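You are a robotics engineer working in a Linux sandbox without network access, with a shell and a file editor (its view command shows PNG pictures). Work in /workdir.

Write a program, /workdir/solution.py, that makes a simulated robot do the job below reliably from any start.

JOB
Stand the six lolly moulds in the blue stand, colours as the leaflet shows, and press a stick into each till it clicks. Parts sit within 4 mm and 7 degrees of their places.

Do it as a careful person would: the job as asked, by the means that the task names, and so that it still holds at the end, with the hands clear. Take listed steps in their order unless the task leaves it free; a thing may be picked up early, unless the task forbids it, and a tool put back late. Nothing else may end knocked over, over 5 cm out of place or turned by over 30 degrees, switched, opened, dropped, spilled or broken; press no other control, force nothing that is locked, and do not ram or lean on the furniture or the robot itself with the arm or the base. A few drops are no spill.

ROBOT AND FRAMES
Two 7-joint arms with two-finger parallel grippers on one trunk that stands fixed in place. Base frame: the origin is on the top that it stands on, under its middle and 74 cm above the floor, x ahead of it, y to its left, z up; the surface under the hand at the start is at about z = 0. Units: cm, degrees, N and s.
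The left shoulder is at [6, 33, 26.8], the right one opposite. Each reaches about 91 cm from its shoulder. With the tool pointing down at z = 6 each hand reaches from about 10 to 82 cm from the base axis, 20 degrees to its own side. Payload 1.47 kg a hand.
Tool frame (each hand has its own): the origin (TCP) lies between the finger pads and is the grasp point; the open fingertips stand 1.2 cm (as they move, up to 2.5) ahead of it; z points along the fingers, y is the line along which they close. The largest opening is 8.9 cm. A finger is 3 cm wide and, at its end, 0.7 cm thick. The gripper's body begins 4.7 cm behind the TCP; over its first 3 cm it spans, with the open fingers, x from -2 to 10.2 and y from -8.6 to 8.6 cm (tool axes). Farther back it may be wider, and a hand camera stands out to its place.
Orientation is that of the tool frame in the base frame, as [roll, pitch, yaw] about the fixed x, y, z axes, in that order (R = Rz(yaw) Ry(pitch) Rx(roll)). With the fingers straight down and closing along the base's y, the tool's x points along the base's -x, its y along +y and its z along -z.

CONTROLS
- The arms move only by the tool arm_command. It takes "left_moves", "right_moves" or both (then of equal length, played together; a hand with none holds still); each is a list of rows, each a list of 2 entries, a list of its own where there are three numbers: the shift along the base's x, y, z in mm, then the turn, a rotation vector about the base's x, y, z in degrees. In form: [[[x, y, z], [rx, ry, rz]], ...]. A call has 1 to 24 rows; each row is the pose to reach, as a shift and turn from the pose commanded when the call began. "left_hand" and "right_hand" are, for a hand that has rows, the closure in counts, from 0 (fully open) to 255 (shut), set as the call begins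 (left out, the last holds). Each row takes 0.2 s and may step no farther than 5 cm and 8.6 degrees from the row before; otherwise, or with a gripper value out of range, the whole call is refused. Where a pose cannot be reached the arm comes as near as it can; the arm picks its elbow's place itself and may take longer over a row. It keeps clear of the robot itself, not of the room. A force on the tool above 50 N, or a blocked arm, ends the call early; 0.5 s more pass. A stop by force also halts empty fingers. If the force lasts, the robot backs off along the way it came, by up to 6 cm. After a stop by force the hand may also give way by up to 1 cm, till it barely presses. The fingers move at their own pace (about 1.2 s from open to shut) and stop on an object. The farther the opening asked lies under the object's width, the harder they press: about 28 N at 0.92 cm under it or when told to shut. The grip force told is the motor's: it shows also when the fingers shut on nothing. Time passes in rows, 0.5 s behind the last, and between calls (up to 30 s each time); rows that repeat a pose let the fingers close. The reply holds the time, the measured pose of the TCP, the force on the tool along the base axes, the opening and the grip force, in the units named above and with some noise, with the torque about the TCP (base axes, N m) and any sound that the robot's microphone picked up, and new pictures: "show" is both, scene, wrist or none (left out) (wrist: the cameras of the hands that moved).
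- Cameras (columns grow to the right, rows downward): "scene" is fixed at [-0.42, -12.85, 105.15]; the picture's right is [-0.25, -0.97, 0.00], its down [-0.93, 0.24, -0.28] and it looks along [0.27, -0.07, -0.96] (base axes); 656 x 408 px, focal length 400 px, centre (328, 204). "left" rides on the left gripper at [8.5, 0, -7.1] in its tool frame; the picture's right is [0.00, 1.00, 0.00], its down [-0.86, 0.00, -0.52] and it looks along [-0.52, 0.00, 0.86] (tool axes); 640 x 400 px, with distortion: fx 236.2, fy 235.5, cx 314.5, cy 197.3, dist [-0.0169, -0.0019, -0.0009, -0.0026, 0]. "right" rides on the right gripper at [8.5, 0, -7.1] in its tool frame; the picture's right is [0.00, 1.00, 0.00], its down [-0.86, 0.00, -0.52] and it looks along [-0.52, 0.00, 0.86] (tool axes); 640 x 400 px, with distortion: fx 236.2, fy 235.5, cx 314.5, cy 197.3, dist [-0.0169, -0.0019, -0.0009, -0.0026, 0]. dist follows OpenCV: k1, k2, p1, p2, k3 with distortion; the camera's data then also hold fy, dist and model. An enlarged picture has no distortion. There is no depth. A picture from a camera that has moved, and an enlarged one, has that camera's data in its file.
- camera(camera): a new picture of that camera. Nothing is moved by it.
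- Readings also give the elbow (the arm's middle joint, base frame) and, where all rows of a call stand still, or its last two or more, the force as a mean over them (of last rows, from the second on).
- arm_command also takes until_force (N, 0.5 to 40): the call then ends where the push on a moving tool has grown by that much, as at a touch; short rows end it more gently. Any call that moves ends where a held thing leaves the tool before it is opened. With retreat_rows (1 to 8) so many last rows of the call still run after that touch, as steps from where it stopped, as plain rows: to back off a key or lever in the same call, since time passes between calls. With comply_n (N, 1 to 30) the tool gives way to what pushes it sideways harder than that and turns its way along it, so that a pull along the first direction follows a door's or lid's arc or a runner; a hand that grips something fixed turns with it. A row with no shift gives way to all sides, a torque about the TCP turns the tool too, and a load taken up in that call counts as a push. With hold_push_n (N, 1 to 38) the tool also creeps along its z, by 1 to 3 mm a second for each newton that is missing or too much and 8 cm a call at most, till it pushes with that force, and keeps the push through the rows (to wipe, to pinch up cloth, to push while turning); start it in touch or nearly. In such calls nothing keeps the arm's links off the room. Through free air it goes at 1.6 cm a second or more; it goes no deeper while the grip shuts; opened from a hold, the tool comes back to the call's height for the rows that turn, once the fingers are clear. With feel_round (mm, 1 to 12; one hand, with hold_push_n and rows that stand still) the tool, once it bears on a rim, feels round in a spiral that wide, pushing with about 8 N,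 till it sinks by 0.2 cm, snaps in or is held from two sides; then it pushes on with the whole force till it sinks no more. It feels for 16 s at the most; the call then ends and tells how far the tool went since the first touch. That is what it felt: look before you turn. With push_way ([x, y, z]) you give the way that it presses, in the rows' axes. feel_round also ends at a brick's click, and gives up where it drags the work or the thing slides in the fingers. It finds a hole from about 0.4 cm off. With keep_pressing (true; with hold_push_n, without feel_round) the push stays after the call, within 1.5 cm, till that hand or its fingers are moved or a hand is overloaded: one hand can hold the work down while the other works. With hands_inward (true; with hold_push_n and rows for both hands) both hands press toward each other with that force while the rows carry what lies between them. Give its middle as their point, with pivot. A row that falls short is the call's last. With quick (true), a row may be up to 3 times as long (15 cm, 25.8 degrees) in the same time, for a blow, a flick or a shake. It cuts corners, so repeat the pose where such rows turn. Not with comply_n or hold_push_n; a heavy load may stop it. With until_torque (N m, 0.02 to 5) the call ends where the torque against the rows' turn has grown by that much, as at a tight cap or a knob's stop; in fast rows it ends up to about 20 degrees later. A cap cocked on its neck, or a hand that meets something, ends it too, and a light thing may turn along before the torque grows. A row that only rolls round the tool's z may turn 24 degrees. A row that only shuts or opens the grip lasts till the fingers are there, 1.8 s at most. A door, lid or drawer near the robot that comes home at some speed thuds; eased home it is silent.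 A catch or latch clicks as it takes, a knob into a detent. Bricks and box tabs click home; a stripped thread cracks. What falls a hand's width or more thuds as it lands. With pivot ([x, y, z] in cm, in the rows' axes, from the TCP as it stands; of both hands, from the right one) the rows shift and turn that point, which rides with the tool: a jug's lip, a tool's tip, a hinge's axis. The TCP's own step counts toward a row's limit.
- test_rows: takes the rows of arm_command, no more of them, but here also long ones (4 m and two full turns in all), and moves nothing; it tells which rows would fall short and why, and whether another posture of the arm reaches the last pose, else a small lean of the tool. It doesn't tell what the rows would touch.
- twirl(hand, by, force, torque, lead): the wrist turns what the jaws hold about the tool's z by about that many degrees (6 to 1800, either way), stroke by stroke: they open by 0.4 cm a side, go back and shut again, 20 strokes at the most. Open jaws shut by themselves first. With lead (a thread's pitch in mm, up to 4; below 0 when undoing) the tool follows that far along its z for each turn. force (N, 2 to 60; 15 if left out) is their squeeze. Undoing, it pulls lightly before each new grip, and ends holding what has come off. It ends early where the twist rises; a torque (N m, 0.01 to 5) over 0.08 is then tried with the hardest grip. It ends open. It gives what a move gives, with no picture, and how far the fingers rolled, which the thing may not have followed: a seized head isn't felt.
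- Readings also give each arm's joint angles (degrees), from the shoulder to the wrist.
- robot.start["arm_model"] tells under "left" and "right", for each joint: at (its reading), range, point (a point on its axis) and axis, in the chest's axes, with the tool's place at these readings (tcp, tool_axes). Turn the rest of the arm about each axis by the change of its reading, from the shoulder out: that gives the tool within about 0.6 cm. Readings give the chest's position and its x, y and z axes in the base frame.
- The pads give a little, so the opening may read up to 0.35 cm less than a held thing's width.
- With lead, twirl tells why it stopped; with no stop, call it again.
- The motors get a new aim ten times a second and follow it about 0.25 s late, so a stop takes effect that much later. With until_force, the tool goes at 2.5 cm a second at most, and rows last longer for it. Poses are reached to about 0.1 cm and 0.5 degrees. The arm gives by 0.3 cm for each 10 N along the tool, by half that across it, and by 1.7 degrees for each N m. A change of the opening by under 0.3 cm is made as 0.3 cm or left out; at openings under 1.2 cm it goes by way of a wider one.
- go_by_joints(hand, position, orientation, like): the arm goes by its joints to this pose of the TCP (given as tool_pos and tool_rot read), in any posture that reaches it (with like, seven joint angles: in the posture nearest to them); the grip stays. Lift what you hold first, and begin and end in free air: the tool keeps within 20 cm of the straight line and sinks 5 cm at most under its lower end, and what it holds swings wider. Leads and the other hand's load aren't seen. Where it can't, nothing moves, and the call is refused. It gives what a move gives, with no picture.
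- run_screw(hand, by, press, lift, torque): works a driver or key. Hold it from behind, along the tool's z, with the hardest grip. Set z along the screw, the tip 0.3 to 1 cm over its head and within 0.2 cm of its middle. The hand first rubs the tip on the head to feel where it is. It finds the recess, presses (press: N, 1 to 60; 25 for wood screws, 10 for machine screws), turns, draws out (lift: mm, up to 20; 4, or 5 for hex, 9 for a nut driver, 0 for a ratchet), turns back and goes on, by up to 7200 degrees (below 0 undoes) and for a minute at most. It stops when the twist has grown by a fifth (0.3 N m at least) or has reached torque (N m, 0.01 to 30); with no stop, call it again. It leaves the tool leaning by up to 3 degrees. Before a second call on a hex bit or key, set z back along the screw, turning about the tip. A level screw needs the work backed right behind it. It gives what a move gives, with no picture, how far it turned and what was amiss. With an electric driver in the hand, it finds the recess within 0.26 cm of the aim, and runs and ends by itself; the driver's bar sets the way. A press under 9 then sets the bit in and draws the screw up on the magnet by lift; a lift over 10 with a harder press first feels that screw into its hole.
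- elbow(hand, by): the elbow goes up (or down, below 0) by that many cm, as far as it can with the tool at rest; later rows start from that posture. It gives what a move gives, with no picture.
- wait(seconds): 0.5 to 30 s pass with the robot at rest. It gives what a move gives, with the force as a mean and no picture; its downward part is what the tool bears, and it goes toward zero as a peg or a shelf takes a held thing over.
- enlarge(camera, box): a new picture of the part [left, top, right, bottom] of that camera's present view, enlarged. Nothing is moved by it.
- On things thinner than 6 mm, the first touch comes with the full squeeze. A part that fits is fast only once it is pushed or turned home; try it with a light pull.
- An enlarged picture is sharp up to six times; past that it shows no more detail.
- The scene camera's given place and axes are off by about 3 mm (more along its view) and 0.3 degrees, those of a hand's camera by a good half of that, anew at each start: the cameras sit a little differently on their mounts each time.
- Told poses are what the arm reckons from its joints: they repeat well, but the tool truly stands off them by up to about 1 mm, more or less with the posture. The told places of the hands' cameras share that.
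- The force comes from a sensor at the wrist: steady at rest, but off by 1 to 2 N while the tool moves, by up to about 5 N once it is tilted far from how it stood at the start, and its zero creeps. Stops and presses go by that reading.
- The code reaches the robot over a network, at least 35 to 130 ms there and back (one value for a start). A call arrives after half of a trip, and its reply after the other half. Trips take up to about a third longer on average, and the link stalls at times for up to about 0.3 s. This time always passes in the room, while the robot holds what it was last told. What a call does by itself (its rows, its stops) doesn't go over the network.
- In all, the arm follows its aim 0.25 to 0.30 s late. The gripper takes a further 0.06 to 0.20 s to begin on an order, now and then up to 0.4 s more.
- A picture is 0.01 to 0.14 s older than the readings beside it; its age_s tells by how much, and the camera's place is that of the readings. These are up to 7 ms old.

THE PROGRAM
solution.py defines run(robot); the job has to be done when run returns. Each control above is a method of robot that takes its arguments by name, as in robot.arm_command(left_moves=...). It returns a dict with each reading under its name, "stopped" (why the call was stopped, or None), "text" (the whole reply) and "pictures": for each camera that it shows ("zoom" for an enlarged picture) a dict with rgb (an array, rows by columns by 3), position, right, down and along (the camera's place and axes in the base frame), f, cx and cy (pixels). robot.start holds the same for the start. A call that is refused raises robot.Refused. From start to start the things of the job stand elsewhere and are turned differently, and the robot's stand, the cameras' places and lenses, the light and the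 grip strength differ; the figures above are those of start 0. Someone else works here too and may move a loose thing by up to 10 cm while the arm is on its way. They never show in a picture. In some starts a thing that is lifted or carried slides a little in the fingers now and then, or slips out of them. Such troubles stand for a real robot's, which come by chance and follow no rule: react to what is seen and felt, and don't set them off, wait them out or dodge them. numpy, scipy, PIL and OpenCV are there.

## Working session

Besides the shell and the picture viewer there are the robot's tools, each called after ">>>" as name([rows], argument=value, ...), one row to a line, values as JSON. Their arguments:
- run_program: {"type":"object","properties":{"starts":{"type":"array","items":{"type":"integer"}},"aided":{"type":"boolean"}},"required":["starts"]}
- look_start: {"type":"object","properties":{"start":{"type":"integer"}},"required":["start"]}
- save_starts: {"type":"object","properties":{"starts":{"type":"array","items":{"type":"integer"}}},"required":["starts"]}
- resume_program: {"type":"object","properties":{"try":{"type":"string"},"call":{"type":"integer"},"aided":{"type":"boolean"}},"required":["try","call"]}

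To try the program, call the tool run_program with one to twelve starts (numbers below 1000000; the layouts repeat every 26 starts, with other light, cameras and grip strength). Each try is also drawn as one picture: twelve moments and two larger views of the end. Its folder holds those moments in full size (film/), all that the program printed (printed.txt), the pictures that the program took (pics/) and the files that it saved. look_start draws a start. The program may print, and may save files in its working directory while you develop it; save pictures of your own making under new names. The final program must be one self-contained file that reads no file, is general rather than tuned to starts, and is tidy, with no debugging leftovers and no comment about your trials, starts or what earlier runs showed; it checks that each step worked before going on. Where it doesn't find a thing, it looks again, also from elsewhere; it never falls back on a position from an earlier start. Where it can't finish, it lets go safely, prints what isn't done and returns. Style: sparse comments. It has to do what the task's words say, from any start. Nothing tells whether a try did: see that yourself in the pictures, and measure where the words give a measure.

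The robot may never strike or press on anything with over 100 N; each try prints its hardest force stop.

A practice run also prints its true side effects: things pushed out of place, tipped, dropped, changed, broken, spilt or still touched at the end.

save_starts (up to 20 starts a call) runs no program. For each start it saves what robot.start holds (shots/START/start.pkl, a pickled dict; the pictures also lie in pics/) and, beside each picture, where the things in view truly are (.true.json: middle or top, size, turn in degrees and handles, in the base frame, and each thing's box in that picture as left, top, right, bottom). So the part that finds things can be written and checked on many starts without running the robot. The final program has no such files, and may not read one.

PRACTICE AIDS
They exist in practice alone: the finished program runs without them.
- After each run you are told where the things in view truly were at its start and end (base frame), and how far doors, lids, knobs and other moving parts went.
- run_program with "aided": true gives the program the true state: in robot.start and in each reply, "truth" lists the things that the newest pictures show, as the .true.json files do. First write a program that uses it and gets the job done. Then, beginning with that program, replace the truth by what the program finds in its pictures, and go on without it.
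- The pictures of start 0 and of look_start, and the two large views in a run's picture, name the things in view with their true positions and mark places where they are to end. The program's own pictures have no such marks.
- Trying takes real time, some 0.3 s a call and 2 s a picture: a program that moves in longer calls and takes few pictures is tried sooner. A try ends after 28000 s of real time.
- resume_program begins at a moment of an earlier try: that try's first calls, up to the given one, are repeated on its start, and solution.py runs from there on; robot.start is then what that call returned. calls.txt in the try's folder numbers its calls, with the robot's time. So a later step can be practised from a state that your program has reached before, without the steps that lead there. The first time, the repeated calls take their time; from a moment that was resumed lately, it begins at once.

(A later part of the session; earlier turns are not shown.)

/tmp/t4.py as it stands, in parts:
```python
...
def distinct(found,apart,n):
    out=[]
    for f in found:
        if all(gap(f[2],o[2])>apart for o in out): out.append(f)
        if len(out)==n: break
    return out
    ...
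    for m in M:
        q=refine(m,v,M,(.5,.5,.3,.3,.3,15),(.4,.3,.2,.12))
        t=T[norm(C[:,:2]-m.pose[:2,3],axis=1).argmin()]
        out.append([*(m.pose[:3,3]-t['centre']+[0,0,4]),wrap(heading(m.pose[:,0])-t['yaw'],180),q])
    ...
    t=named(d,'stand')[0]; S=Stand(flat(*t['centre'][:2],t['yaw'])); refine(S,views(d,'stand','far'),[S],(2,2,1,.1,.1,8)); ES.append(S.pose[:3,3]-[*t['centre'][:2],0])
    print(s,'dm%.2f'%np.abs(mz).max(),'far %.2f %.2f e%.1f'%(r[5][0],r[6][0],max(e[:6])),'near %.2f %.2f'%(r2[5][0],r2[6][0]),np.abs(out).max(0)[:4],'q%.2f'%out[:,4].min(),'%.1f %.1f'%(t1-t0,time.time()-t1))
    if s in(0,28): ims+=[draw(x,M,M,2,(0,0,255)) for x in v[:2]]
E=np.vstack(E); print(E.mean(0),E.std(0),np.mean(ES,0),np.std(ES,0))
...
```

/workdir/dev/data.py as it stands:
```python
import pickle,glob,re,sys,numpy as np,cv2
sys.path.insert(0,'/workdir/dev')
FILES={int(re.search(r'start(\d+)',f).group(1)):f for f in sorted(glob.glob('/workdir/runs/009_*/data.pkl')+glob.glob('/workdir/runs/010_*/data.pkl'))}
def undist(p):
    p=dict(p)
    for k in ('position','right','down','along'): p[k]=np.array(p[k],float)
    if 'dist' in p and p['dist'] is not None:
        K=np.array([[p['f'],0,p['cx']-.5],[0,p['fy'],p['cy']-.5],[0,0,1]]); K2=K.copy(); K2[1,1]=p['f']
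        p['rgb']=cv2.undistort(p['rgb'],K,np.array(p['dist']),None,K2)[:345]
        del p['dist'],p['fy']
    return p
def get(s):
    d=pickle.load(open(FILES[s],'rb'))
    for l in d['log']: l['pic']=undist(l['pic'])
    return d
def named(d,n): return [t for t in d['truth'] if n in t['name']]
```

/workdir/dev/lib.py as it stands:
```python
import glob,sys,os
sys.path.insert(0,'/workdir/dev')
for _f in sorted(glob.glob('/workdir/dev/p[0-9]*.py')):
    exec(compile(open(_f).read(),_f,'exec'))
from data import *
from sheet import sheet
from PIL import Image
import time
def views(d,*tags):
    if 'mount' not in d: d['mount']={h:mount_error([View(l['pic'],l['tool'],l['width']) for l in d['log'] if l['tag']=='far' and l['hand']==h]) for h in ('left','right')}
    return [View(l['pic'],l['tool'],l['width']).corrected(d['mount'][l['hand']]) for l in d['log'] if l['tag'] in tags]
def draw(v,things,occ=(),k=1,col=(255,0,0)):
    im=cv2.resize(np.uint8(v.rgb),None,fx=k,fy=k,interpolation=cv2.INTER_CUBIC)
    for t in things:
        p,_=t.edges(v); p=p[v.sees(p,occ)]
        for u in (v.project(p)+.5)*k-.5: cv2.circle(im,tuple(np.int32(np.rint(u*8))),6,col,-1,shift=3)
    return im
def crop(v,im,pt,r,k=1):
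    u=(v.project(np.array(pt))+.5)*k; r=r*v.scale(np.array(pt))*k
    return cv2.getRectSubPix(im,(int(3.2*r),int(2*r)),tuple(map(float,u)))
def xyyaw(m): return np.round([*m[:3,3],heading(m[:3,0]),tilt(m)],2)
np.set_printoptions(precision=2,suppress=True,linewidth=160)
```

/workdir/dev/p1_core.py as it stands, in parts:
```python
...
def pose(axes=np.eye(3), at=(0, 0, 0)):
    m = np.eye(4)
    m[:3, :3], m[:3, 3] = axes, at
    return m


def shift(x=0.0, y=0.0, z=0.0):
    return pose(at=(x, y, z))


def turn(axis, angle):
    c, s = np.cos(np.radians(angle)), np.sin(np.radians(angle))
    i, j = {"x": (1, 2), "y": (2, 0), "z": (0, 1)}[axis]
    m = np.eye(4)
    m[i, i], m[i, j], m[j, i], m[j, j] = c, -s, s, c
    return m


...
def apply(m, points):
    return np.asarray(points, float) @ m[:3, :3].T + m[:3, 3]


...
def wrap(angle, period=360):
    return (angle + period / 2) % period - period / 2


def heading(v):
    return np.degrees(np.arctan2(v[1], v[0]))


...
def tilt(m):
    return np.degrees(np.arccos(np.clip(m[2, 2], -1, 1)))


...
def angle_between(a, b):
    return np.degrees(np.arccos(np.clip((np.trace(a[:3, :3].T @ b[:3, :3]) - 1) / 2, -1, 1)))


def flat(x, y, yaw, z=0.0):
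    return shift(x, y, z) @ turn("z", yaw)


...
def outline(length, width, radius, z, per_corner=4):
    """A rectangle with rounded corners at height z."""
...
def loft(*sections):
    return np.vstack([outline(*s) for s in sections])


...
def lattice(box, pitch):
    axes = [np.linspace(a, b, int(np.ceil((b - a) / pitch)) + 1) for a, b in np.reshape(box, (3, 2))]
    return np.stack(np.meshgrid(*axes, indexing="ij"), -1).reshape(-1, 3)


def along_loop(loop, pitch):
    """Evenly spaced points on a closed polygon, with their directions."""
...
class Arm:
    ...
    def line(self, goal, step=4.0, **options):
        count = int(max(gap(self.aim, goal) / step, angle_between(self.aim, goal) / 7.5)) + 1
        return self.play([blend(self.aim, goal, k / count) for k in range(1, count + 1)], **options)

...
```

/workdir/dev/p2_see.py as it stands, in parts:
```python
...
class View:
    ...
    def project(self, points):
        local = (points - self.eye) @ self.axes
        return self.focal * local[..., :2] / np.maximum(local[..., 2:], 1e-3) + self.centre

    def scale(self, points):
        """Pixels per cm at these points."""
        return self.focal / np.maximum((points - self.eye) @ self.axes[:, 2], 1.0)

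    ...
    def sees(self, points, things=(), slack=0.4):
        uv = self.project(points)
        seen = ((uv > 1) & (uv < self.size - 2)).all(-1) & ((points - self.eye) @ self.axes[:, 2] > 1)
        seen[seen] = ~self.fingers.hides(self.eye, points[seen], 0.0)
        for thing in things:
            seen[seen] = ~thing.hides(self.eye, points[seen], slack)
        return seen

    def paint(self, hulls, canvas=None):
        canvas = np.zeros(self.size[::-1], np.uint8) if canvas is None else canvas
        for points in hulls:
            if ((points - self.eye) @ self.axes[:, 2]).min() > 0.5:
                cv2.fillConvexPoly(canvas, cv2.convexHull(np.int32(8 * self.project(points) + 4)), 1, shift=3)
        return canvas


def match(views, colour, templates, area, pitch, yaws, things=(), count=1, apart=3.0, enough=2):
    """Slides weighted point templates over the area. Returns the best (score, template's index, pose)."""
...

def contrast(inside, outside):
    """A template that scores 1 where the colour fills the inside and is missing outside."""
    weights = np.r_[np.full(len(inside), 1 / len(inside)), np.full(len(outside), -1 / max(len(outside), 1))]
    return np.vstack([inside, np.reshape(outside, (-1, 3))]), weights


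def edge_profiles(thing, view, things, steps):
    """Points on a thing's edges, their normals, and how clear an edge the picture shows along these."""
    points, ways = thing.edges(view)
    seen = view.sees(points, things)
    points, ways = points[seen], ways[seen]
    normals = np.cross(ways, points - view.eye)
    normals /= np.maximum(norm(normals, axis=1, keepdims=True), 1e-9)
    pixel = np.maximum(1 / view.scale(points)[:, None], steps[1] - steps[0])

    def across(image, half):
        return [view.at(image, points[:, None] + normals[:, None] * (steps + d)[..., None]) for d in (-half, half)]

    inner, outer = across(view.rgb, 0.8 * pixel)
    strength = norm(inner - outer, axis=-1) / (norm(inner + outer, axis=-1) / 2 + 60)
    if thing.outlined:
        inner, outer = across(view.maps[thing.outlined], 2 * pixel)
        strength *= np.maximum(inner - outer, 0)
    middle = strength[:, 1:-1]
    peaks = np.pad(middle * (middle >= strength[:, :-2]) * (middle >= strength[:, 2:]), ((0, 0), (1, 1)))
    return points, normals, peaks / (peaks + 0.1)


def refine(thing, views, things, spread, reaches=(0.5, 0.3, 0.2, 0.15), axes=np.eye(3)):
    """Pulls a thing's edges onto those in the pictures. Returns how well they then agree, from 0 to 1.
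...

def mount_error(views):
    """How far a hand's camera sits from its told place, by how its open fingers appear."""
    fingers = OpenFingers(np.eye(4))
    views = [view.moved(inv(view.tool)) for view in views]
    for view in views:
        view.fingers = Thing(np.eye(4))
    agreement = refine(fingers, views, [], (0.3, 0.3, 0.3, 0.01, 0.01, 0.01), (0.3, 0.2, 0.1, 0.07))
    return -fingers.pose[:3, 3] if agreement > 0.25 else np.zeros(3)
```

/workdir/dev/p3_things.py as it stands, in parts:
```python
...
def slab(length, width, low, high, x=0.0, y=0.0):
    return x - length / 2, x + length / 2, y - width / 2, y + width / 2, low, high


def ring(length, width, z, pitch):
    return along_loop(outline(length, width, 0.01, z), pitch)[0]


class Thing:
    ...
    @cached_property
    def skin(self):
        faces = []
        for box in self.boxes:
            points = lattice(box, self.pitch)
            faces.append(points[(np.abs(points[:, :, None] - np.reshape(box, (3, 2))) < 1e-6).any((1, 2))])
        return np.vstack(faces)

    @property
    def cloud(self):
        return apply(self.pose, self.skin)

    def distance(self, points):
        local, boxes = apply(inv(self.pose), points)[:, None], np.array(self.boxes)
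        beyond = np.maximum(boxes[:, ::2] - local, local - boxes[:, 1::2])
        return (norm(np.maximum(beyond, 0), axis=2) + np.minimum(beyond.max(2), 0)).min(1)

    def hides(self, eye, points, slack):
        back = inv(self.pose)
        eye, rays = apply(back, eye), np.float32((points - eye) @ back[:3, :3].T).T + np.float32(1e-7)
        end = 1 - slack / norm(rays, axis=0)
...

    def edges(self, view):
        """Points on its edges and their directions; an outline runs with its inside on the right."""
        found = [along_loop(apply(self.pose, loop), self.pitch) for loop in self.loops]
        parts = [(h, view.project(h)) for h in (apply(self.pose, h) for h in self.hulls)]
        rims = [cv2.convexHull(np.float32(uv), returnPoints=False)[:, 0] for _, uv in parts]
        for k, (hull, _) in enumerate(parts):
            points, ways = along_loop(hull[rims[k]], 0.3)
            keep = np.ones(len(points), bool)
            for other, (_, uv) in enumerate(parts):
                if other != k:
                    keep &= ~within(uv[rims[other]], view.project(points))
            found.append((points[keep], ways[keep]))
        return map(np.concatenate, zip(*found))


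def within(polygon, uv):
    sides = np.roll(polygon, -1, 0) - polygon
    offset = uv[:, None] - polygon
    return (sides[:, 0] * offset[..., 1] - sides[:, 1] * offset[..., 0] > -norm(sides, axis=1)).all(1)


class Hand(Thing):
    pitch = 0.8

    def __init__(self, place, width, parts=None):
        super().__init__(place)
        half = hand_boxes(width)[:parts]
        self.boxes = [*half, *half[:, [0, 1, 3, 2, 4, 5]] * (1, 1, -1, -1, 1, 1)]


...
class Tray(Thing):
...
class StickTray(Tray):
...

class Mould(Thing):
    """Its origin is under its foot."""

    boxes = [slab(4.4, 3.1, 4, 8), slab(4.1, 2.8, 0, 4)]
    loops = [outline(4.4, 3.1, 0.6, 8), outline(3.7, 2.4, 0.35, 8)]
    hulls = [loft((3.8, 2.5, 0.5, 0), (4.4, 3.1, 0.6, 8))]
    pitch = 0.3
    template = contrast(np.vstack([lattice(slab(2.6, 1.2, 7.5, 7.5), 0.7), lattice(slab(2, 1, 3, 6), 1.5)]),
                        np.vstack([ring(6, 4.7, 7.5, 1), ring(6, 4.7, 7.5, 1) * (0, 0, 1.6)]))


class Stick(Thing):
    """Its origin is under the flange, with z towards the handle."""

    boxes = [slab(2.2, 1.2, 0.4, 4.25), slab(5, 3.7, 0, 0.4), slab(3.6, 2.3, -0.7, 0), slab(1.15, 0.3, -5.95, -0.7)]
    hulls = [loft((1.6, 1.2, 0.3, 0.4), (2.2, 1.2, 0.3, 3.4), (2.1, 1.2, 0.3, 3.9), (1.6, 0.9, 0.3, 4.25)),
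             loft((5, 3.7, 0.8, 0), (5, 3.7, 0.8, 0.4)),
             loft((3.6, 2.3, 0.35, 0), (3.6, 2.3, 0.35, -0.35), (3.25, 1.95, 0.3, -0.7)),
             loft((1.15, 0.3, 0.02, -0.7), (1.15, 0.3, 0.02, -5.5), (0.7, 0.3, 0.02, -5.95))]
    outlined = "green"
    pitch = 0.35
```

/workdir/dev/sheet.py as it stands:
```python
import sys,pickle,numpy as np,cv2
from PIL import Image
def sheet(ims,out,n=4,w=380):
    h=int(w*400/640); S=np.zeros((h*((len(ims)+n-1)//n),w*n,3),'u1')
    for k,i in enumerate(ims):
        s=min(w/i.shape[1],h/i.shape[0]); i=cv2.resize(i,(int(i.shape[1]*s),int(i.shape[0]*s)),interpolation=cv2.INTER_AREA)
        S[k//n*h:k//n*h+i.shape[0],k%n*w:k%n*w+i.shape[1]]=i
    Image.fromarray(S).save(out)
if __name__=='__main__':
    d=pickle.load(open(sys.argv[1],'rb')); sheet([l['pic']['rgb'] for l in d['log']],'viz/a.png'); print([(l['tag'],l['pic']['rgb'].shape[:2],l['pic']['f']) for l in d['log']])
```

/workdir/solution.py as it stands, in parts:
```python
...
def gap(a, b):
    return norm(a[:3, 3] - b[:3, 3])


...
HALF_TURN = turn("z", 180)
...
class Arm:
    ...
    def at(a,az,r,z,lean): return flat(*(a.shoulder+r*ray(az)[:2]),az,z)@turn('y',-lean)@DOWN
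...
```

View /workdir/viz/a.png

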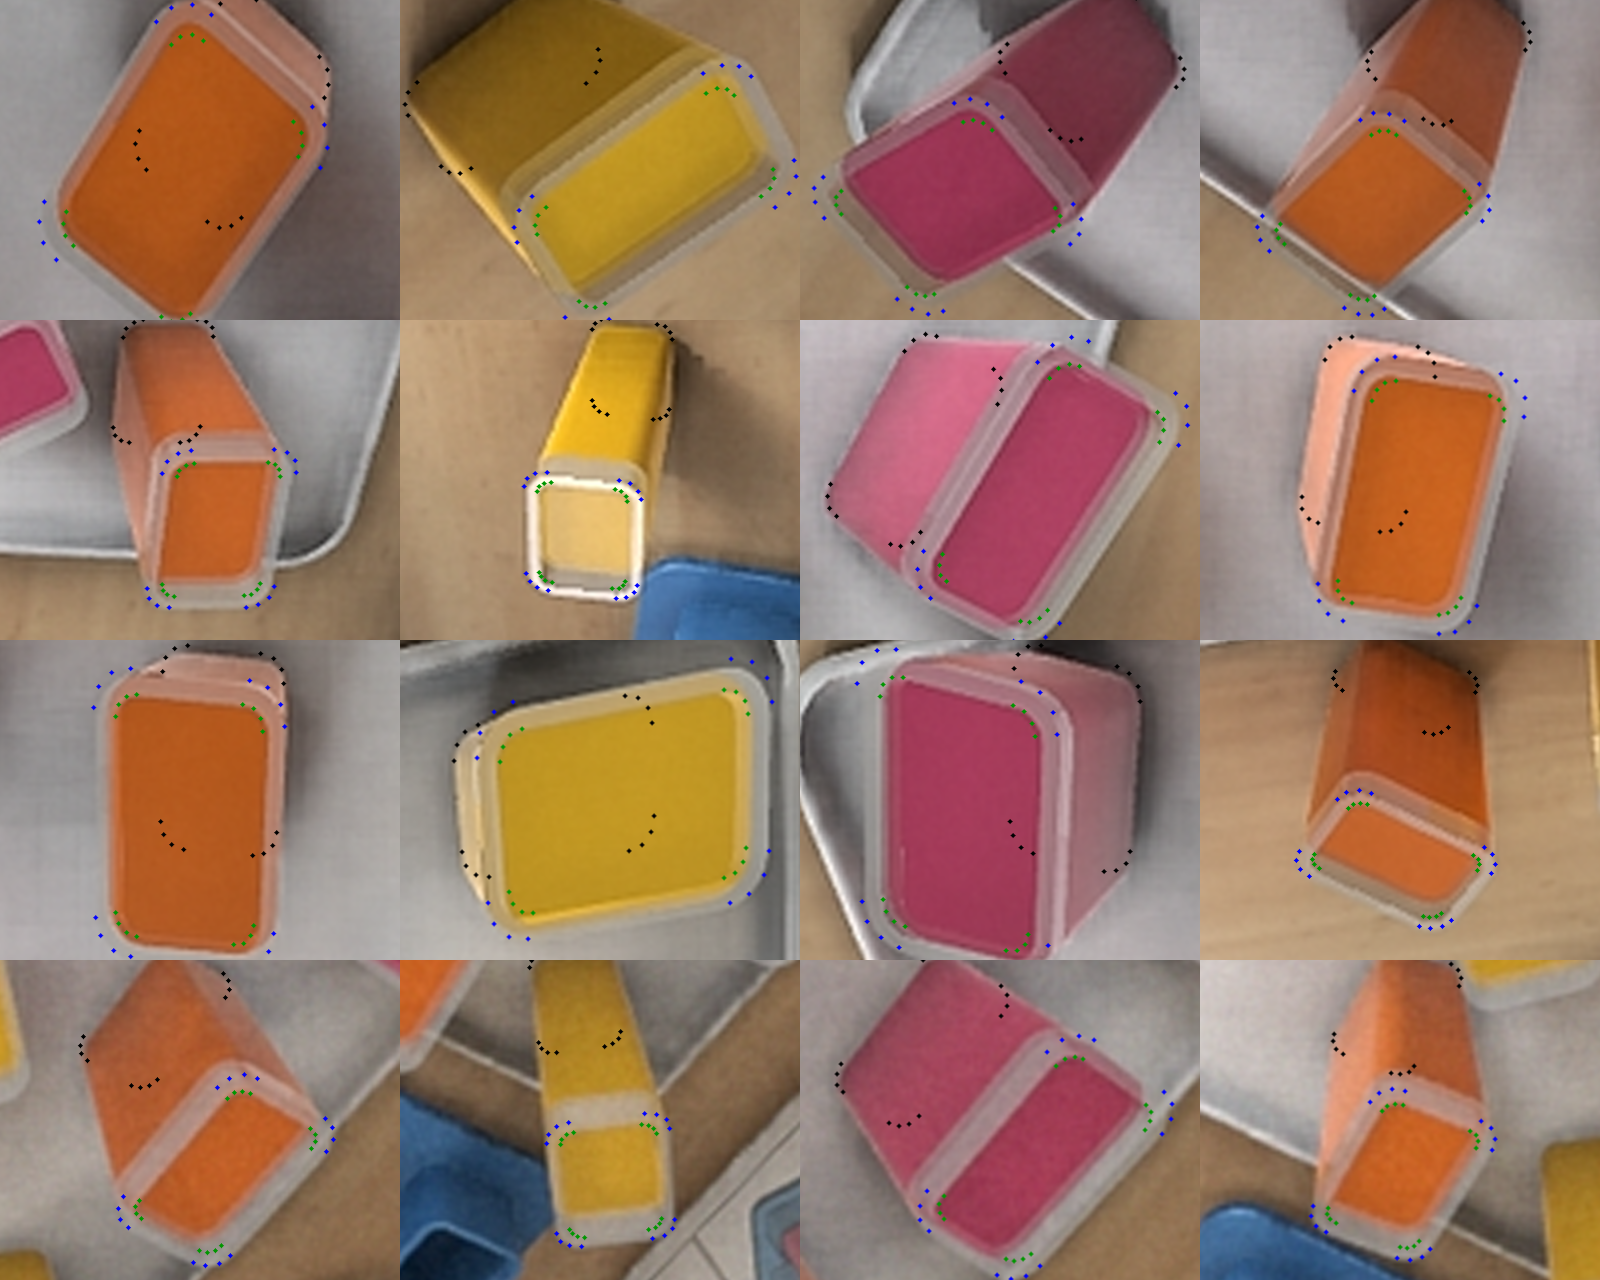

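```bash
cd /workdir && python - <<'EOF'
s=open('dev/p3_things.py').read()
i=s.index('    def edges(self, view):'); j=s.index('class Hand(Thing)')
s=s[:i]+'''    def edges(self, view):
        """Points on its edges, and their directions."""
        loops = [along_loop(apply(self.pose, loop), self.pitch) for loop in self.loops]
        return loops + contour(view, [apply(self.pose, h) for h in self.hulls])


def contour(view, hulls, common=False):
    """The outline of all the hulls together, or of the part of the picture that they have in common."""
    rims = [h[cv2.convexHull(np.float32(view.project(h)), returnPoints=False)[:, 0]] for h in hulls]
    found = []
    for rim in rims:
        points, ways = along_loop(rim, 0.3)
        keep = np.ones(len(points), bool)
        for other in rims:
            if other is not rim:
                keep &= within(view.project(other), view.project(points)) == common
        found.append((points[keep], ways[keep]))
    return found


def within(polygon, uv):
    sides = np.roll(polygon, -1, 0) - polygon
    offset = uv[:, None] - polygon
    return (sides[:, 0] * offset[..., 1] - sides[:, 1] * offset[..., 0] >= -norm(sides, axis=1)).all(1)


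'''+s[j:]
i=s.index('class Mould(Thing)'); j=s.index('class Stick(Thing)')
s=s[:i]+'''class Mould(Thing):
    """Its origin is under its foot. The filling shows through the wall and through the opening."""

    boxes = [slab(4.4, 3.1, 4, 8), slab(4.1, 2.8, 0, 4)]
    hulls = [loft((3.8, 2.5, 0.5, 0), (4.2, 2.9, 0.6, 7.0))]
    opening = [outline(3.8, 2.5, 0.35, 8), outline(3.7, 2.4, 0.35, 7.0)]
    outlined = "vivid"
    pitch = 0.35
    template = contrast(np.vstack([lattice(slab(2.6, 1.4, 6.6, 6.6), 0.7), lattice(slab(2, 1, 1.8, 4.8), 1.5)]),
                        np.vstack([ring(6, 4.7, 6.6, 1), ring(6, 4.7, 10, 1) * (0, 0, 1)]))

    def edges(self, view):
        return super().edges(view) + contour(view, [apply(self.pose, o) for o in self.opening], common=True)


'''+s[j:]
open('dev/p3_things.py','w').write(s)
s=open('dev/p2_see.py').read()
s=s.replace('''    points, ways = thing.edges(view)
    seen = view.sees(points, things)
''','''    points, ways = map(np.concatenate, zip(*thing.edges(view)))
    seen = view.sees(points, [t for t in things if t is not thing or thing.loops])
''')
s=s.replace('''            "dark":''','''            "vivid": norm(self.chroma, axis=2) * np.where(red > 0, 3, 0).astype(np.float32),
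            "dark":''')
s=s.replace("strength *= np.maximum(inner - outer, 0)","strength *= np.clip(inner - outer, 0, 1)")
open('dev/p2_see.py','w').write(s)
s=open('dev/lib.py').read()
s=s.replace("p,_=t.edges(v); p=p[v.sees(p,occ)]","p=np.vstack([e[0] for e in t.edges(v)]); p=p[v.sees(p,[o for o in occ if o is not t or t.loops])]")
open('dev/lib.py','w').write(s)
EOF
cat > /tmp/t6.py <<'EOF'
exec(open('/workdir/dev/lib.py').read())
S=[]
for s in list(FILES)[::2]:
    d=get(s); S.append((views(d,'moulds'),[Mould(flat(*t['centre'][:2],t['yaw'],t['centre'][2]-4)) for t in named(d,'lolly mould')]))
def setp(p):
    b,zt,t,zf,o,f,z0=p
    Mould.hulls=[loft((3.8+b,2.5+b,.5,z0),(4.2+t,2.9+t,.6,zt))]; Mould.opening=[outline(3.8+o,2.5+o,.35,8),outline(3.7+f,2.4+f,.35,zf)]
def ev(p,show=False):
    setp(p); Q=[];E=[]
    for v,M in S:
        for m in M[:4]:
            p0=m.pose.copy(); Q.append(refine(m,v,[],(.2,.2,.3 if show else .04,.1,.1,2),(.15,.1))); E.append((m.pose-p0)[:3,3]); m.pose=p0
    if show: print(np.mean(E,0),np.std(E,0))
    return np.mean(Q)
p=np.array([0,7,0,7,0,0,0.]); best=ev(p,True); print(best)
for st in (.1,.1,.05):
    for k in range(7):
        for sg in (1,-1):
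            while True:
                q=p.copy(); q[k]+=sg*st; e=ev(q)
                if e>best: best,p=e,q
                else: break
    print(p,best)
ev(p,True)
EOF
python /tmp/t6.py
```

```text
[-0.02  0.    0.14] [0.06 0.06 0.09]
0.3510204220159285
[0. 7. 0. 7. 0. 0. 0.] 0.3510204220159285
[0. 7. 0. 7. 0. 0. 0.] 0.3510204220159285
[0. 7. 0. 7. 0. 0. 0.] 0.3510204220159285
[-0.02  0.    0.14] [0.06 0.06 0.09]
```

```bash
cd /workdir && sed -i 's/best=ev(p,True); print(best)/best=ev(p)/' /tmp/t6.py && python /tmp/t6.py
```

```text
[0.  7.1 0.  7.5 0.  0.  0.2] 0.3553145888390501
[0.  7.1 0.1 7.4 0.  0.  0.2] 0.3591053257187742
[ 0.    7.    0.1   7.4  -0.05  0.05  0.2 ] 0.3651829758985345
[-0.02  0.    0.03] [0.07 0.06 0.13]
```

```bash
cd /workdir && python - <<'EOF'
s=open('dev/p3_things.py').read()
s=s.replace('''    hulls = [loft((3.8, 2.5, 0.5, 0), (4.2, 2.9, 0.6, 7.0))]
    opening = [outline(3.8, 2.5, 0.35, 8), outline(3.7, 2.4, 0.35, 7.0)]''','''    hulls = [loft((3.8, 2.5, 0.5, 0.15), (4.3, 3.0, 0.6, 7.05))]
    opening = [outline(3.75, 2.45, 0.35, z) for z in (7.35, 8)]''')
open('dev/p3_things.py','w').write(s)
s=open('/tmp/t4.py').read()
s=s.replace('''        q=refine(m,v,M,(.5,.5,.3,.3,.3,15),(.4,.3,.2,.12))
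''','''        tr=[Mould(m.pose@turn('z',a)) for a in range(0,180,45)]
        qs=[refine(x,v,[o for o in M if o is not m],(.7,.7,.3,.3,.3,20),(.6,.4,.25)) for x in tr]
        m.pose=tr[np.argmax(qs)].pose
        q=refine(m,v,M,(.3,.3,.3,.3,.3,5),(.25,.15,.12))
''').replace("'dm%.2f'%np.abs(mz).max(),","").replace("if s in(0,28)","if s in(12,39)")
open('/tmp/t4.py','w').write(s)
EOF
python /tmp/t4.py
```

```text
0 far 0.47 0.16 e1.5 near 0.51 0.22 [0.11 0.15 0.12 1.14] q0.25 0.6 1.4
1 far 0.47 0.16 e1.6 near 0.42 0.22 [0.11 0.11 0.15 0.61] q0.38 0.6 1.2
10 far 0.39 0.27 e1.0 near 0.38 0.18 [0.1  0.1  0.14 1.33] q0.33 0.6 1.3
11 far 0.37 0.14 e1.0 near 0.41 0.24 [0.11 0.12 0.25 0.95] q0.43 0.6 1.3
28 far 0.36 0.19 e1.1 near 0.42 0.27 [0.1  0.07 0.21 1.76] q0.43 0.6 1.3
3 far 0.45 0.18 e1.5 near 0.41 0.25 [0.1  0.06 0.27 0.79] q0.37 0.6 1.2
4 far 0.40 0.12 e1.1 near 0.49 0.23 [0.22 0.07 0.22 0.75] q0.34 0.6 1.3
5 far 0.35 0.14 e1.1 near 0.27 0.20 [0.08 0.11 0.35 1.93] q0.23 0.6 1.2
6 far 0.39 0.23 e1.5 near 0.43 0.26 [ 0.52  0.7   0.13 89.92] q0.21 0.6 1.3
7 far 0.56 0.16 e0.9 near 0.55 0.25 [0.06 0.09 0.24 1.58] q0.42 0.6 1.3
8 far 0.42 0.19 e1.5 near 0.41 0.21 [0.06 0.09 0.27 0.7 ] q0.40 0.6 1.3
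9 far 0.34 0.13 e1.2 near 0.43 0.27 [0.11 0.09 0.12 1.16] q0.35 0.6 1.2
12 far 0.36 0.25 e1.2 near 0.37 0.32 [0.03 0.08 0.1  1.34] q0.37 0.6 1.2
14 far 0.47 0.18 e1.1 near 0.52 0.23 [0.04 0.09 0.08 1.42] q0.34 0.6 1.2
16 far 0.31 0.30 e1.4 near 0.37 0.17 [0.09 0.09 0.11 2.04] q0.38 0.6 1.2
17 far 0.43 0.17 e1.2 near 0.51 0.16 [0.19 0.12 0.28 1.21] q0.29 0.6 1.2
18 far 0.22 0.07 e1.2 near 0.35 0.24 [0.14 0.11 0.16 1.35] q0.33 0.6 1.2
19 far 0.47 0.09 e1.4 near 0.53 0.20 [0.09 0.17 0.18 0.86] q0.43 0.6 1.2
21 far 0.42 0.29 e1.3 near 0.50 0.38 [0.12 0.1  0.07 0.67] q0.34 0.6 1.3
22 far 0.35 0.13 e1.4 near 0.43 0.26 [0.16 0.12 0.19 1.23] q0.36 0.6 1.3
23 far 0.32 0.21 e1.6 near 0.32 0.25 [0.17 0.13 0.22 0.72] q0.28 0.6 1.2
25 far 0.45 0.18 e1.1 near 0.54 0.32 [0.07 0.07 0.31 1.61] q0.38 0.6 1.2
39 far 0.52 0.27 e3.0 near 0.49 0.25 [0.17 0.21 0.24 1.22] q0.38 0.6 1.2
[ 0.01 -0.   -0.    0.69  0.41] [0.08 0.09 0.14 7.65 0.06] [ 0.02 -0.03  0.04] [0.07 0.05 0.12]
```

```bash
cd /workdir && python - <<'EOF'
s=open('dev/p2_see.py').read()
s=s.replace('''def contrast(inside''','''def distinct(things, count, apart, angle=180):
    """The first things of the list that differ from each other in place or in turn."""
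    kept = []
    for thing in things:
        if not any(gap(thing.pose, k.pose) < apart and min(angle_between(thing.pose @ m, k.pose)
                                                           for m in (np.eye(4), HALF_TURN)) <= angle for k in kept):
            kept.append(thing)
            if len(kept) == count:
                break
    return kept


def contrast(inside''')
s=s.replace('''def mount_error(views):''','''class Evidence:
    """What speaks for and against a thing of one colour, at each pixel of some views."""

    def __init__(self, views, colour, cover):
        self.views, self.values = views, []
        for view in views:
            value = 1.7 * view.maps[colour] - 0.7
            hidden = view.paint([s for thing in [view.fingers, *cover] for s in thing.solids()]) > 0
            self.values.append(np.where(hidden, np.maximum(value, 0), value))

    def without(self, things):
        rest = copy.copy(self)
        solids = [s for thing in things for s in thing.solids()]
        rest.values = [np.where(cv2.dilate(view.paint(solids), None) > 0, 0, value)
                       for view, value in zip(self.views, self.values)]
        return rest

    def support(self, thing):
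        """The mean area in a view, in square cm, that the thing accounts for."""
        solids, areas = thing.solids(), []
        for view, value in zip(self.views, self.values):
            mask = view.paint(solids)
            if mask.any():
                areas.append(cv2.mean(value, mask)[0] * cv2.countNonZero(mask) / view.scale(thing.middle) ** 2)
        return sum(areas) / max(len(areas), 2)


def explain(evidence, guesses, count, things):
    """Picks and refines up to so many guesses, till they account for the colour in the views."""
    def best_beside(others, rival=None):
        rest = evidence.without(others)
        ranked = sorted((g for g in guesses if all(gap(g.pose, o.pose) > g.elbow_room for o in others)),
                        key=lambda g: -rest.support(g))
        tried = [copy.copy(g) for g in ranked[:5] + ([rival] if rival else [])]
        for guess in tried:
            guess.agreement = refine(guess, evidence.views, things + others, guess.spread, (0.6, 0.4, 0.25, 0.15))
            guess.support = rest.support(guess)
        best = max(tried, key=lambda g: g.support * (0.3 + g.agreement), default=None)
        return [best] if best and best.support > best.least_support else []

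    chosen = []
    while len(chosen) < count and (more := best_beside(chosen)):
        chosen += more
    for thing in list(chosen):
        chosen.remove(thing)
        chosen += best_beside(chosen, thing)
    return chosen


def mount_error(views):''')
open('dev/p2_see.py','w').write(s)
s=open('dev/p3_things.py').read()
s=s.replace('''    def distance(self, points):''','''    @property
    def middle(self):
        return self.cloud.mean(0)

    def distance(self, points):''')
s=s.replace('''    outlined = "vivid"
''','''    outlined = "vivid"
    spread, elbow_room, least_support = (0.7, 0.7, 0.3, 0.3, 0.3, 20), 2.6, 3.0
''')
s+='''    spread, elbow_room, least_support = (0.7, 0.7, 0.7, 15, 15, 15), 1.5, 4.0
    core = np.vstack([lattice((-0.5, 0.5, 0, 0, 1.2, 3.8), 1.0), ring(4.2, 2.9, 0.1, 1.0), lattice((0, 0, 0, 0, -5.4, -0.5), 0.5)])

    @classmethod
    def attitudes(cls):
        """Standing in a post, and the ways in which it may lie or lean."""
        found = [shift(z=6.9)]
        for lean, spin, lift in itertools.product((50, 61, 72, 81, 90, 100, 109, 118), (0, 45, 90, 135), (0.25, 1.1)):
            m = turn("x", lean) @ turn("z", spin)
            found.append(shift(z=lift - apply(m, np.vstack(cls.hulls))[:, 2].min()) @ m)
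        return found
'''
open('dev/p3_things.py','w').write(s)
EOF
cat > /tmp/t7.py <<'EOF'
exec(open('/workdir/dev/lib.py').read())
ims=[];E=[]
SS=[int(a) for a in sys.argv[1:]] or list(FILES)
for s in SS:
    d=get(s); far=views(d,'far'); v=views(d,'sticks'); t0=time.time()
    T=named(d,'lolly stick'); C=np.array([t['centre'] for t in T]); tt=named(d,'stick tray')[0]
    r=distinct([Tray(f[2]) for f in match(far+v,'pale',[Tray.template],(8,75,-80,55),.7,range(0,180,5),count=3,apart=15)],2,15)
    tray=StickTray(min(r,key=lambda t:norm(t.pose[:2,3]-C[:,:2].mean(0))).pose); e0=norm(tray.pose[:2,3]-tt['centre'][:2])
    q=refine(tray,v,[tray],(1,1,.1,.2,.2,5),(.8,.5,.3,.15)); t1=time.time()
    A=Stick.attitudes()
    f=match(v,'green',[contrast(apply(a,Stick.core),[]) for a in A],(C[:,0].min()-4,C[:,0].max()+4,C[:,1].min()-4,C[:,1].max()+4),.45,range(0,360,10),[tray],count=6,apart=2.5)
    t2=time.time()
    G=[]
    seeds=distinct((Stick(m@A[i]) for _,i,m in f),10,2.5)
    for sd in seeds: G+=distinct((Stick(m@A[i]) for _,i,m in f[:6000] if norm(m[:2,3]-sd.pose[:2,3])<2),12,1.2,22)
    t3=time.time()
    K=explain(Evidence(v,'green',[tray]),G,6,[tray]); out=[]
    for k in K:
        c=apply(k.pose,[0,0,-.85]); t=T[norm(C-c,axis=1).argmin()]
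        out.append([*(c-t['centre']),tilt(k.pose)-t['tilt'],k.support,k.agreement])
    out=np.array(out); E.append(out)
    print(s,'tray %.1f'%e0,tray.pose[:2,3]-tt['centre'][:2],'%.1f q%.2f'%(wrap(heading(tray.pose[:,0])-tt['yaw'],180),q),len(K),np.abs(out[:,:4]).max(0),out[:,4:].min(0),'%.1f %.1f %.1f %.1f'%(t1-t0,t2-t1,t3-t2,time.time()-t3),flush=True)
    if len(ims)<4: ims+=[draw(x,K+[tray],K+[tray],2,(255,0,0)) for x in v[:2]]
E=np.vstack(E); print(np.median(E,0),E.std(0))
sheet(ims,'viz/a.png',2,780)
EOF
python /tmp/t7.py 0 1 3
```

```text
0 tray 0.6 [-0.09 -0.  ] 0.3 q0.49 6 [0.16 0.05 0.11 1.76] [16.58  0.46] 0.3 1.5 0.1 3.7
1 tray 0.4 [ 0.06 -0.01] 0.0 q0.55 6 [0.09 0.08 0.17 0.92] [17.45  0.51] 0.3 1.6 0.1 3.6
3 tray 0.1 [-0.03  0.03] 0.4 q0.49 6 [0.05 0.04 0.08 1.09] [15.06  0.49] 0.3 1.4 0.1 3.4
[ 0.01 -0.02  0.07  0.03 18.3   0.52] [0.06 0.03 0.08 0.67 1.47 0.03]
```

View /workdir/viz/a.png

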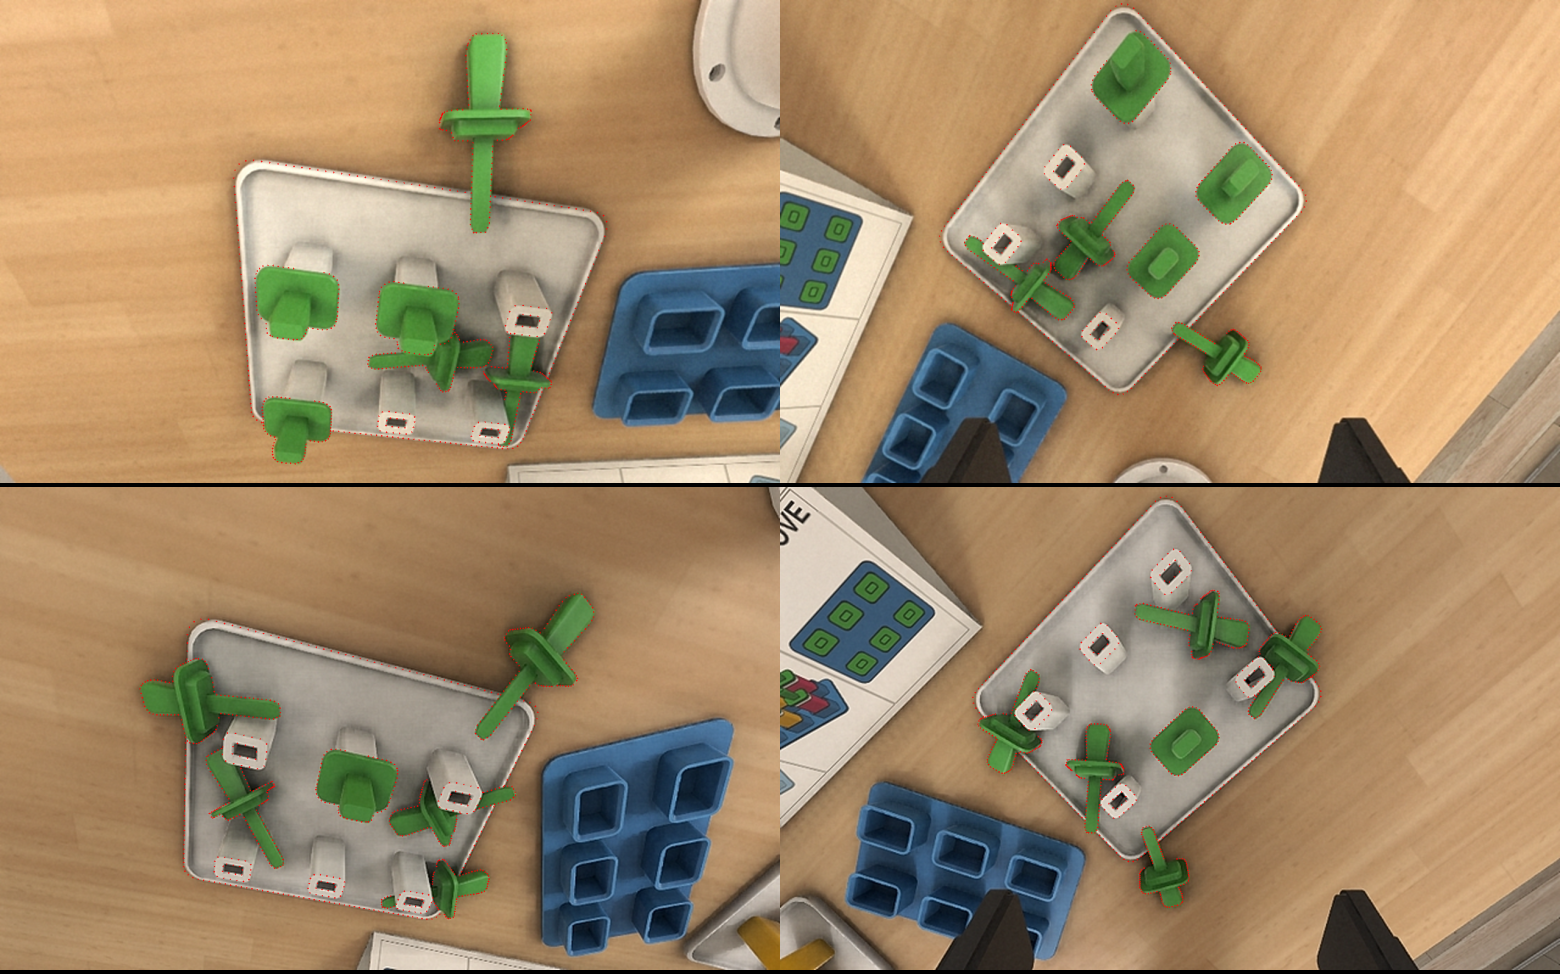

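```bash
cd /workdir && python /tmp/t7.py
```

```text
0 tray 0.6 [-0.09 -0.  ] 0.3 q0.49 6 [0.16 0.05 0.11 1.76] [16.58  0.46] 0.3 1.5 0.1 3.9
1 tray 0.4 [ 0.06 -0.01] 0.0 q0.55 6 [0.09 0.08 0.17 0.92] [17.45  0.51] 0.3 1.6 0.1 3.8
10 tray 0.2 [-0.07  0.09] -0.0 q0.48 6 [0.11 0.1  0.06 1.24] [18.52  0.51] 0.3 1.5 0.1 4.0
11 tray 0.3 [ 0.02 -0.04] -0.5 q0.49 6 [0.05 0.06 0.21 1.83] [18.19  0.49] 0.3 1.6 0.1 4.1
28 tray 0.5 [-0.01 -0.09] -0.1 q0.46 6 [0.03 0.11 0.07 1.96] [18.3  0.5] 0.3 1.7 0.1 4.0
3 tray 0.1 [-0.03  0.03] 0.4 q0.49 6 [0.05 0.04 0.08 1.09] [15.06  0.49] 0.3 1.5 0.1 3.8
4 tray 0.3 [-0.08  0.07] 0.5 q0.50 6 [ 0.08  0.94  0.3  31.31] [13.53  0.19] 0.3 1.6 0.1 3.9
5 tray 0.3 [-0.04  0.05] 0.2 q0.46 6 [0.06 0.17 0.21 1.76] [12.4   0.38] 0.3 1.4 0.1 3.8
6 tray 0.3 [-0.01  0.06] 0.1 q0.53 6 [0.06 0.15 0.17 1.59] [18.24  0.52] 0.3 1.5 0.1 3.8
7 tray 1.1 [ 0.07 -0.09] 0.0 q0.58 6 [0.11 0.14 0.25 1.37] [11.12  0.52] 0.3 1.9 0.1 3.9
8 tray 0.5 [0.06 0.  ] -0.0 q0.50 6 [0.1  0.11 0.07 1.49] [17.95  0.51] 0.3 1.6 0.1 3.7
9 tray 1.0 [-0.12 -0.02] 0.6 q0.46 6 [0.13 0.1  0.2  2.08] [17.29  0.41] 0.3 1.5 0.1 3.9
12 tray 0.9 [-0.05 -0.  ] 0.4 q0.52 6 [0.05 0.09 0.1  2.57] [17.99  0.51] 0.3 1.5 0.2 3.7
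14 tray 0.7 [0.04 0.01] -0.2 q0.38 6 [0.07 0.11 0.1  2.05] [17.15  0.43] 0.3 1.5 0.1 3.6
16 tray 0.4 [-0.04  0.08] 0.3 q0.46 6 [0.12 0.07 0.09 4.08] [17.66  0.48] 0.3 1.5 0.2 3.7
17 tray 0.4 [-0.05 -0.05] 0.2 q0.34 6 [0.08 0.07 0.12 1.71] [17.55  0.36] 0.3 1.4 0.1 4.0
18 tray 0.3 [ 0.02 -0.12] -0.4 q0.40 6 [0.17 0.15 0.09 1.81] [18.08  0.43] 0.3 1.6 0.2 4.2
19 tray 0.4 [-0.04 -0.02] 0.1 q0.57 6 [ 0.09  0.6   0.58 25.18] [14.5   0.21] 0.3 1.7 0.1 4.3
21 tray 0.8 [-0.02 -0.03] 0.0 q0.54 6 [0.03 0.06 0.09 2.05] [16.75  0.51] 0.3 1.7 0.2 4.2
22 tray 1.1 [-0.1  0.1] 0.1 q0.50 6 [0.16 0.2  0.17 2.66] [17.49  0.52] 0.3 1.6 0.1 3.8
23 tray 1.1 [-0.06 -0.01] -0.2 q0.46 6 [0.09 0.18 0.24 1.4 ] [18.49  0.43] 0.3 1.6 0.2 3.8
25 tray 0.4 [-0.01 -0.05] 0.1 q0.54 6 [0.09 0.12 0.2  0.57] [19.59  0.45] 0.3 1.5 0.1 3.9
39 tray 0.7 [0.07 0.1 ] 0.1 q0.39 6 [0.08 0.13 0.29 2.62] [17.15  0.42] 0.3 1.3 0.1 3.8
[-0.   -0.02  0.04  0.17 18.85  0.51] [0.06 0.12 0.13 3.46 1.71 0.07]
```

```bash
cd /workdir && sed -i 's/    if len(ims)<4: ims+=.*/    w=min(K,key=lambda k:k.agreement); ims+=[crop(x,draw(x,K,K+[tray],3),w.middle,7,3) for x in v]; print(xyyaw(w.pose),[(t["centre"],t["tilt"]) for t in T])/; s/sheet(ims,.viz.a.png.,2,780)/sheet(ims,"viz\/a.png",4,390)/' /tmp/t7.py && python /tmp/t7.py 4 19
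```

```text
4 tray 0.3 [-0.08  0.07] 0.5 q0.50 6 [ 0.08  0.94  0.3  31.31] [13.53  0.19] 0.3 1.6 0.1 3.8
[ 26.21 -51.9    6.65 -91.35  31.31] [([38.5, -40.6, 2.6], 109), ([33.8, -48.8, 2.6], 109), ([36.0, -59.2, 6.0], 0), ([18.7, -46.7, 1.8], 86), ([26.3, -51.4, 6.0], 0), ([28.7, -56.3, 2.6], 109)]
19 tray 0.4 [-0.04 -0.02] 0.1 q0.57 6 [ 0.09  0.6   0.58 25.18] [14.5   0.21] 0.3 1.6 0.1 3.9
[ 30.73 -56.74   6.19 -87.04  25.18] [([43.5, -48.9, 2.5], 98), ([37.3, -57.0, 2.6], 109), ([35.8, -65.7, 2.5], 98), ([22.4, -52.4, 2.1], 109), ([30.8, -56.5, 6.0], 0), ([26.7, -62.6, 2.6], 109)]
[-0.03 -0.03 -0.08 -0.05 18.88  0.46] [ 0.04  0.31  0.23 10.58  2.54  0.12]
```

View /workdir/viz/a.png

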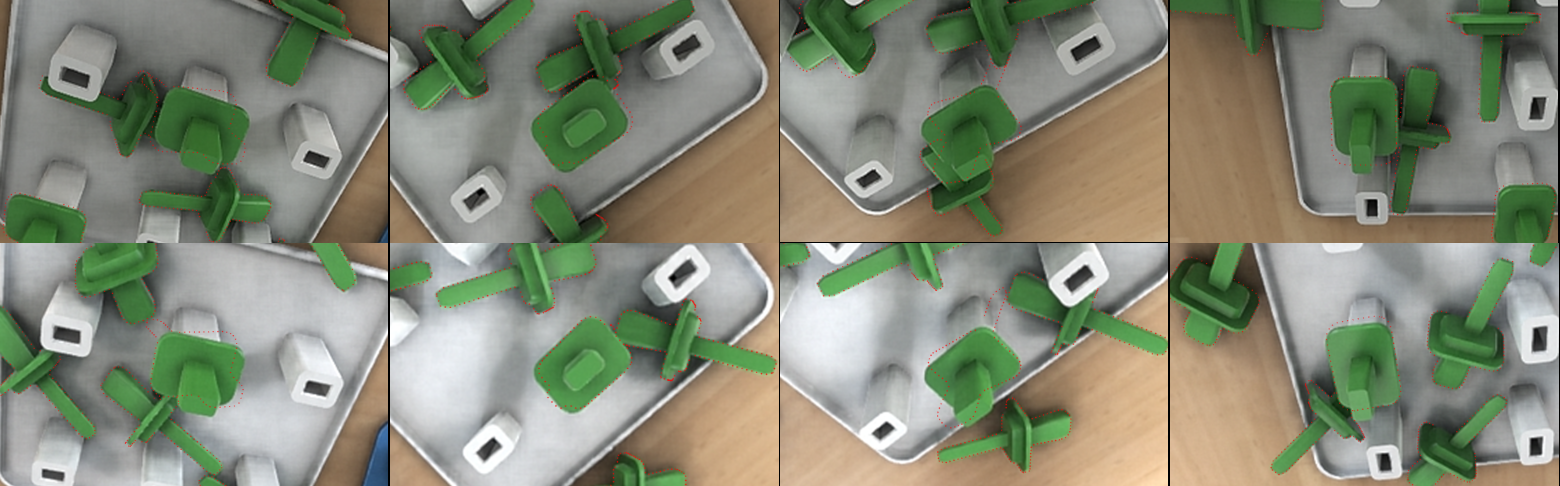

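```bash
cd /workdir && cat > /tmp/t8.py <<'EOF'
exec(open('/workdir/dev/lib.py').read())
from scipy.optimize import minimize
L=[]
for s in (1,10,11,28,3,9,12,16):
    d=get(s); t=named(d,'leaflet')[0]; L.append((views(d,'leaflet')[0],flat(*t['centre'][:2],t['yaw'])))
U,Vv=np.meshgrid(np.arange(-23,23,1/30),np.arange(33,-2,-1/30))
def face(p): return shift(0,p[0],0)@turn('x',90-p[1])
def rectify(v,F,p,k=1): return v.at(v.rgb,apply(F@face(p),np.stack([U,Vv,0*U],-1)[::k,::k]))
def cost(p):
    R=[]
    for v,F in L:
        g=np.log(rectify(v,F,p,5)[25:-20,20:-20].mean(2)+10); g=cv2.GaussianBlur(g,(0,0),1.2)-cv2.GaussianBlur(g,(0,0),8); R.append(g)
    return np.std(R,0).mean()
r=minimize(cost,[-9.6,28],method='Nelder-Mead',options=dict(xatol=.02,initial_simplex=[[-9.6,28],[-9,28],[-9.6,25]])); print(r.x,r.fun)
im=np.uint8(np.median([rectify(v,F,r.x) for v,F in L],0))
for u in range(-22,23,2): cv2.line(im,((u+23)*30,0),((u+23)*30,20),(255,0,0)); cv2.putText(im,str(u),((u+23)*30,30),0,.5,(255,0,0)); 
for w in range(0,33,2): cv2.line(im,(0,(33-w)*30),(20,(33-w)*30),(255,0,0)); cv2.putText(im,str(w),(20,(33-w)*30),0,.5,(255,0,0))
for u in range(-22,23,2):
  for w in range(0,33,2): cv2.circle(im,((u+23)*30,(33-w)*30),2,(255,0,0),-1)
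Image.fromarray(im).save('viz/a.png')
EOF
python /tmp/t8.py
```

```text
[-9.88 29.8 ] 0.02492828480899334
```

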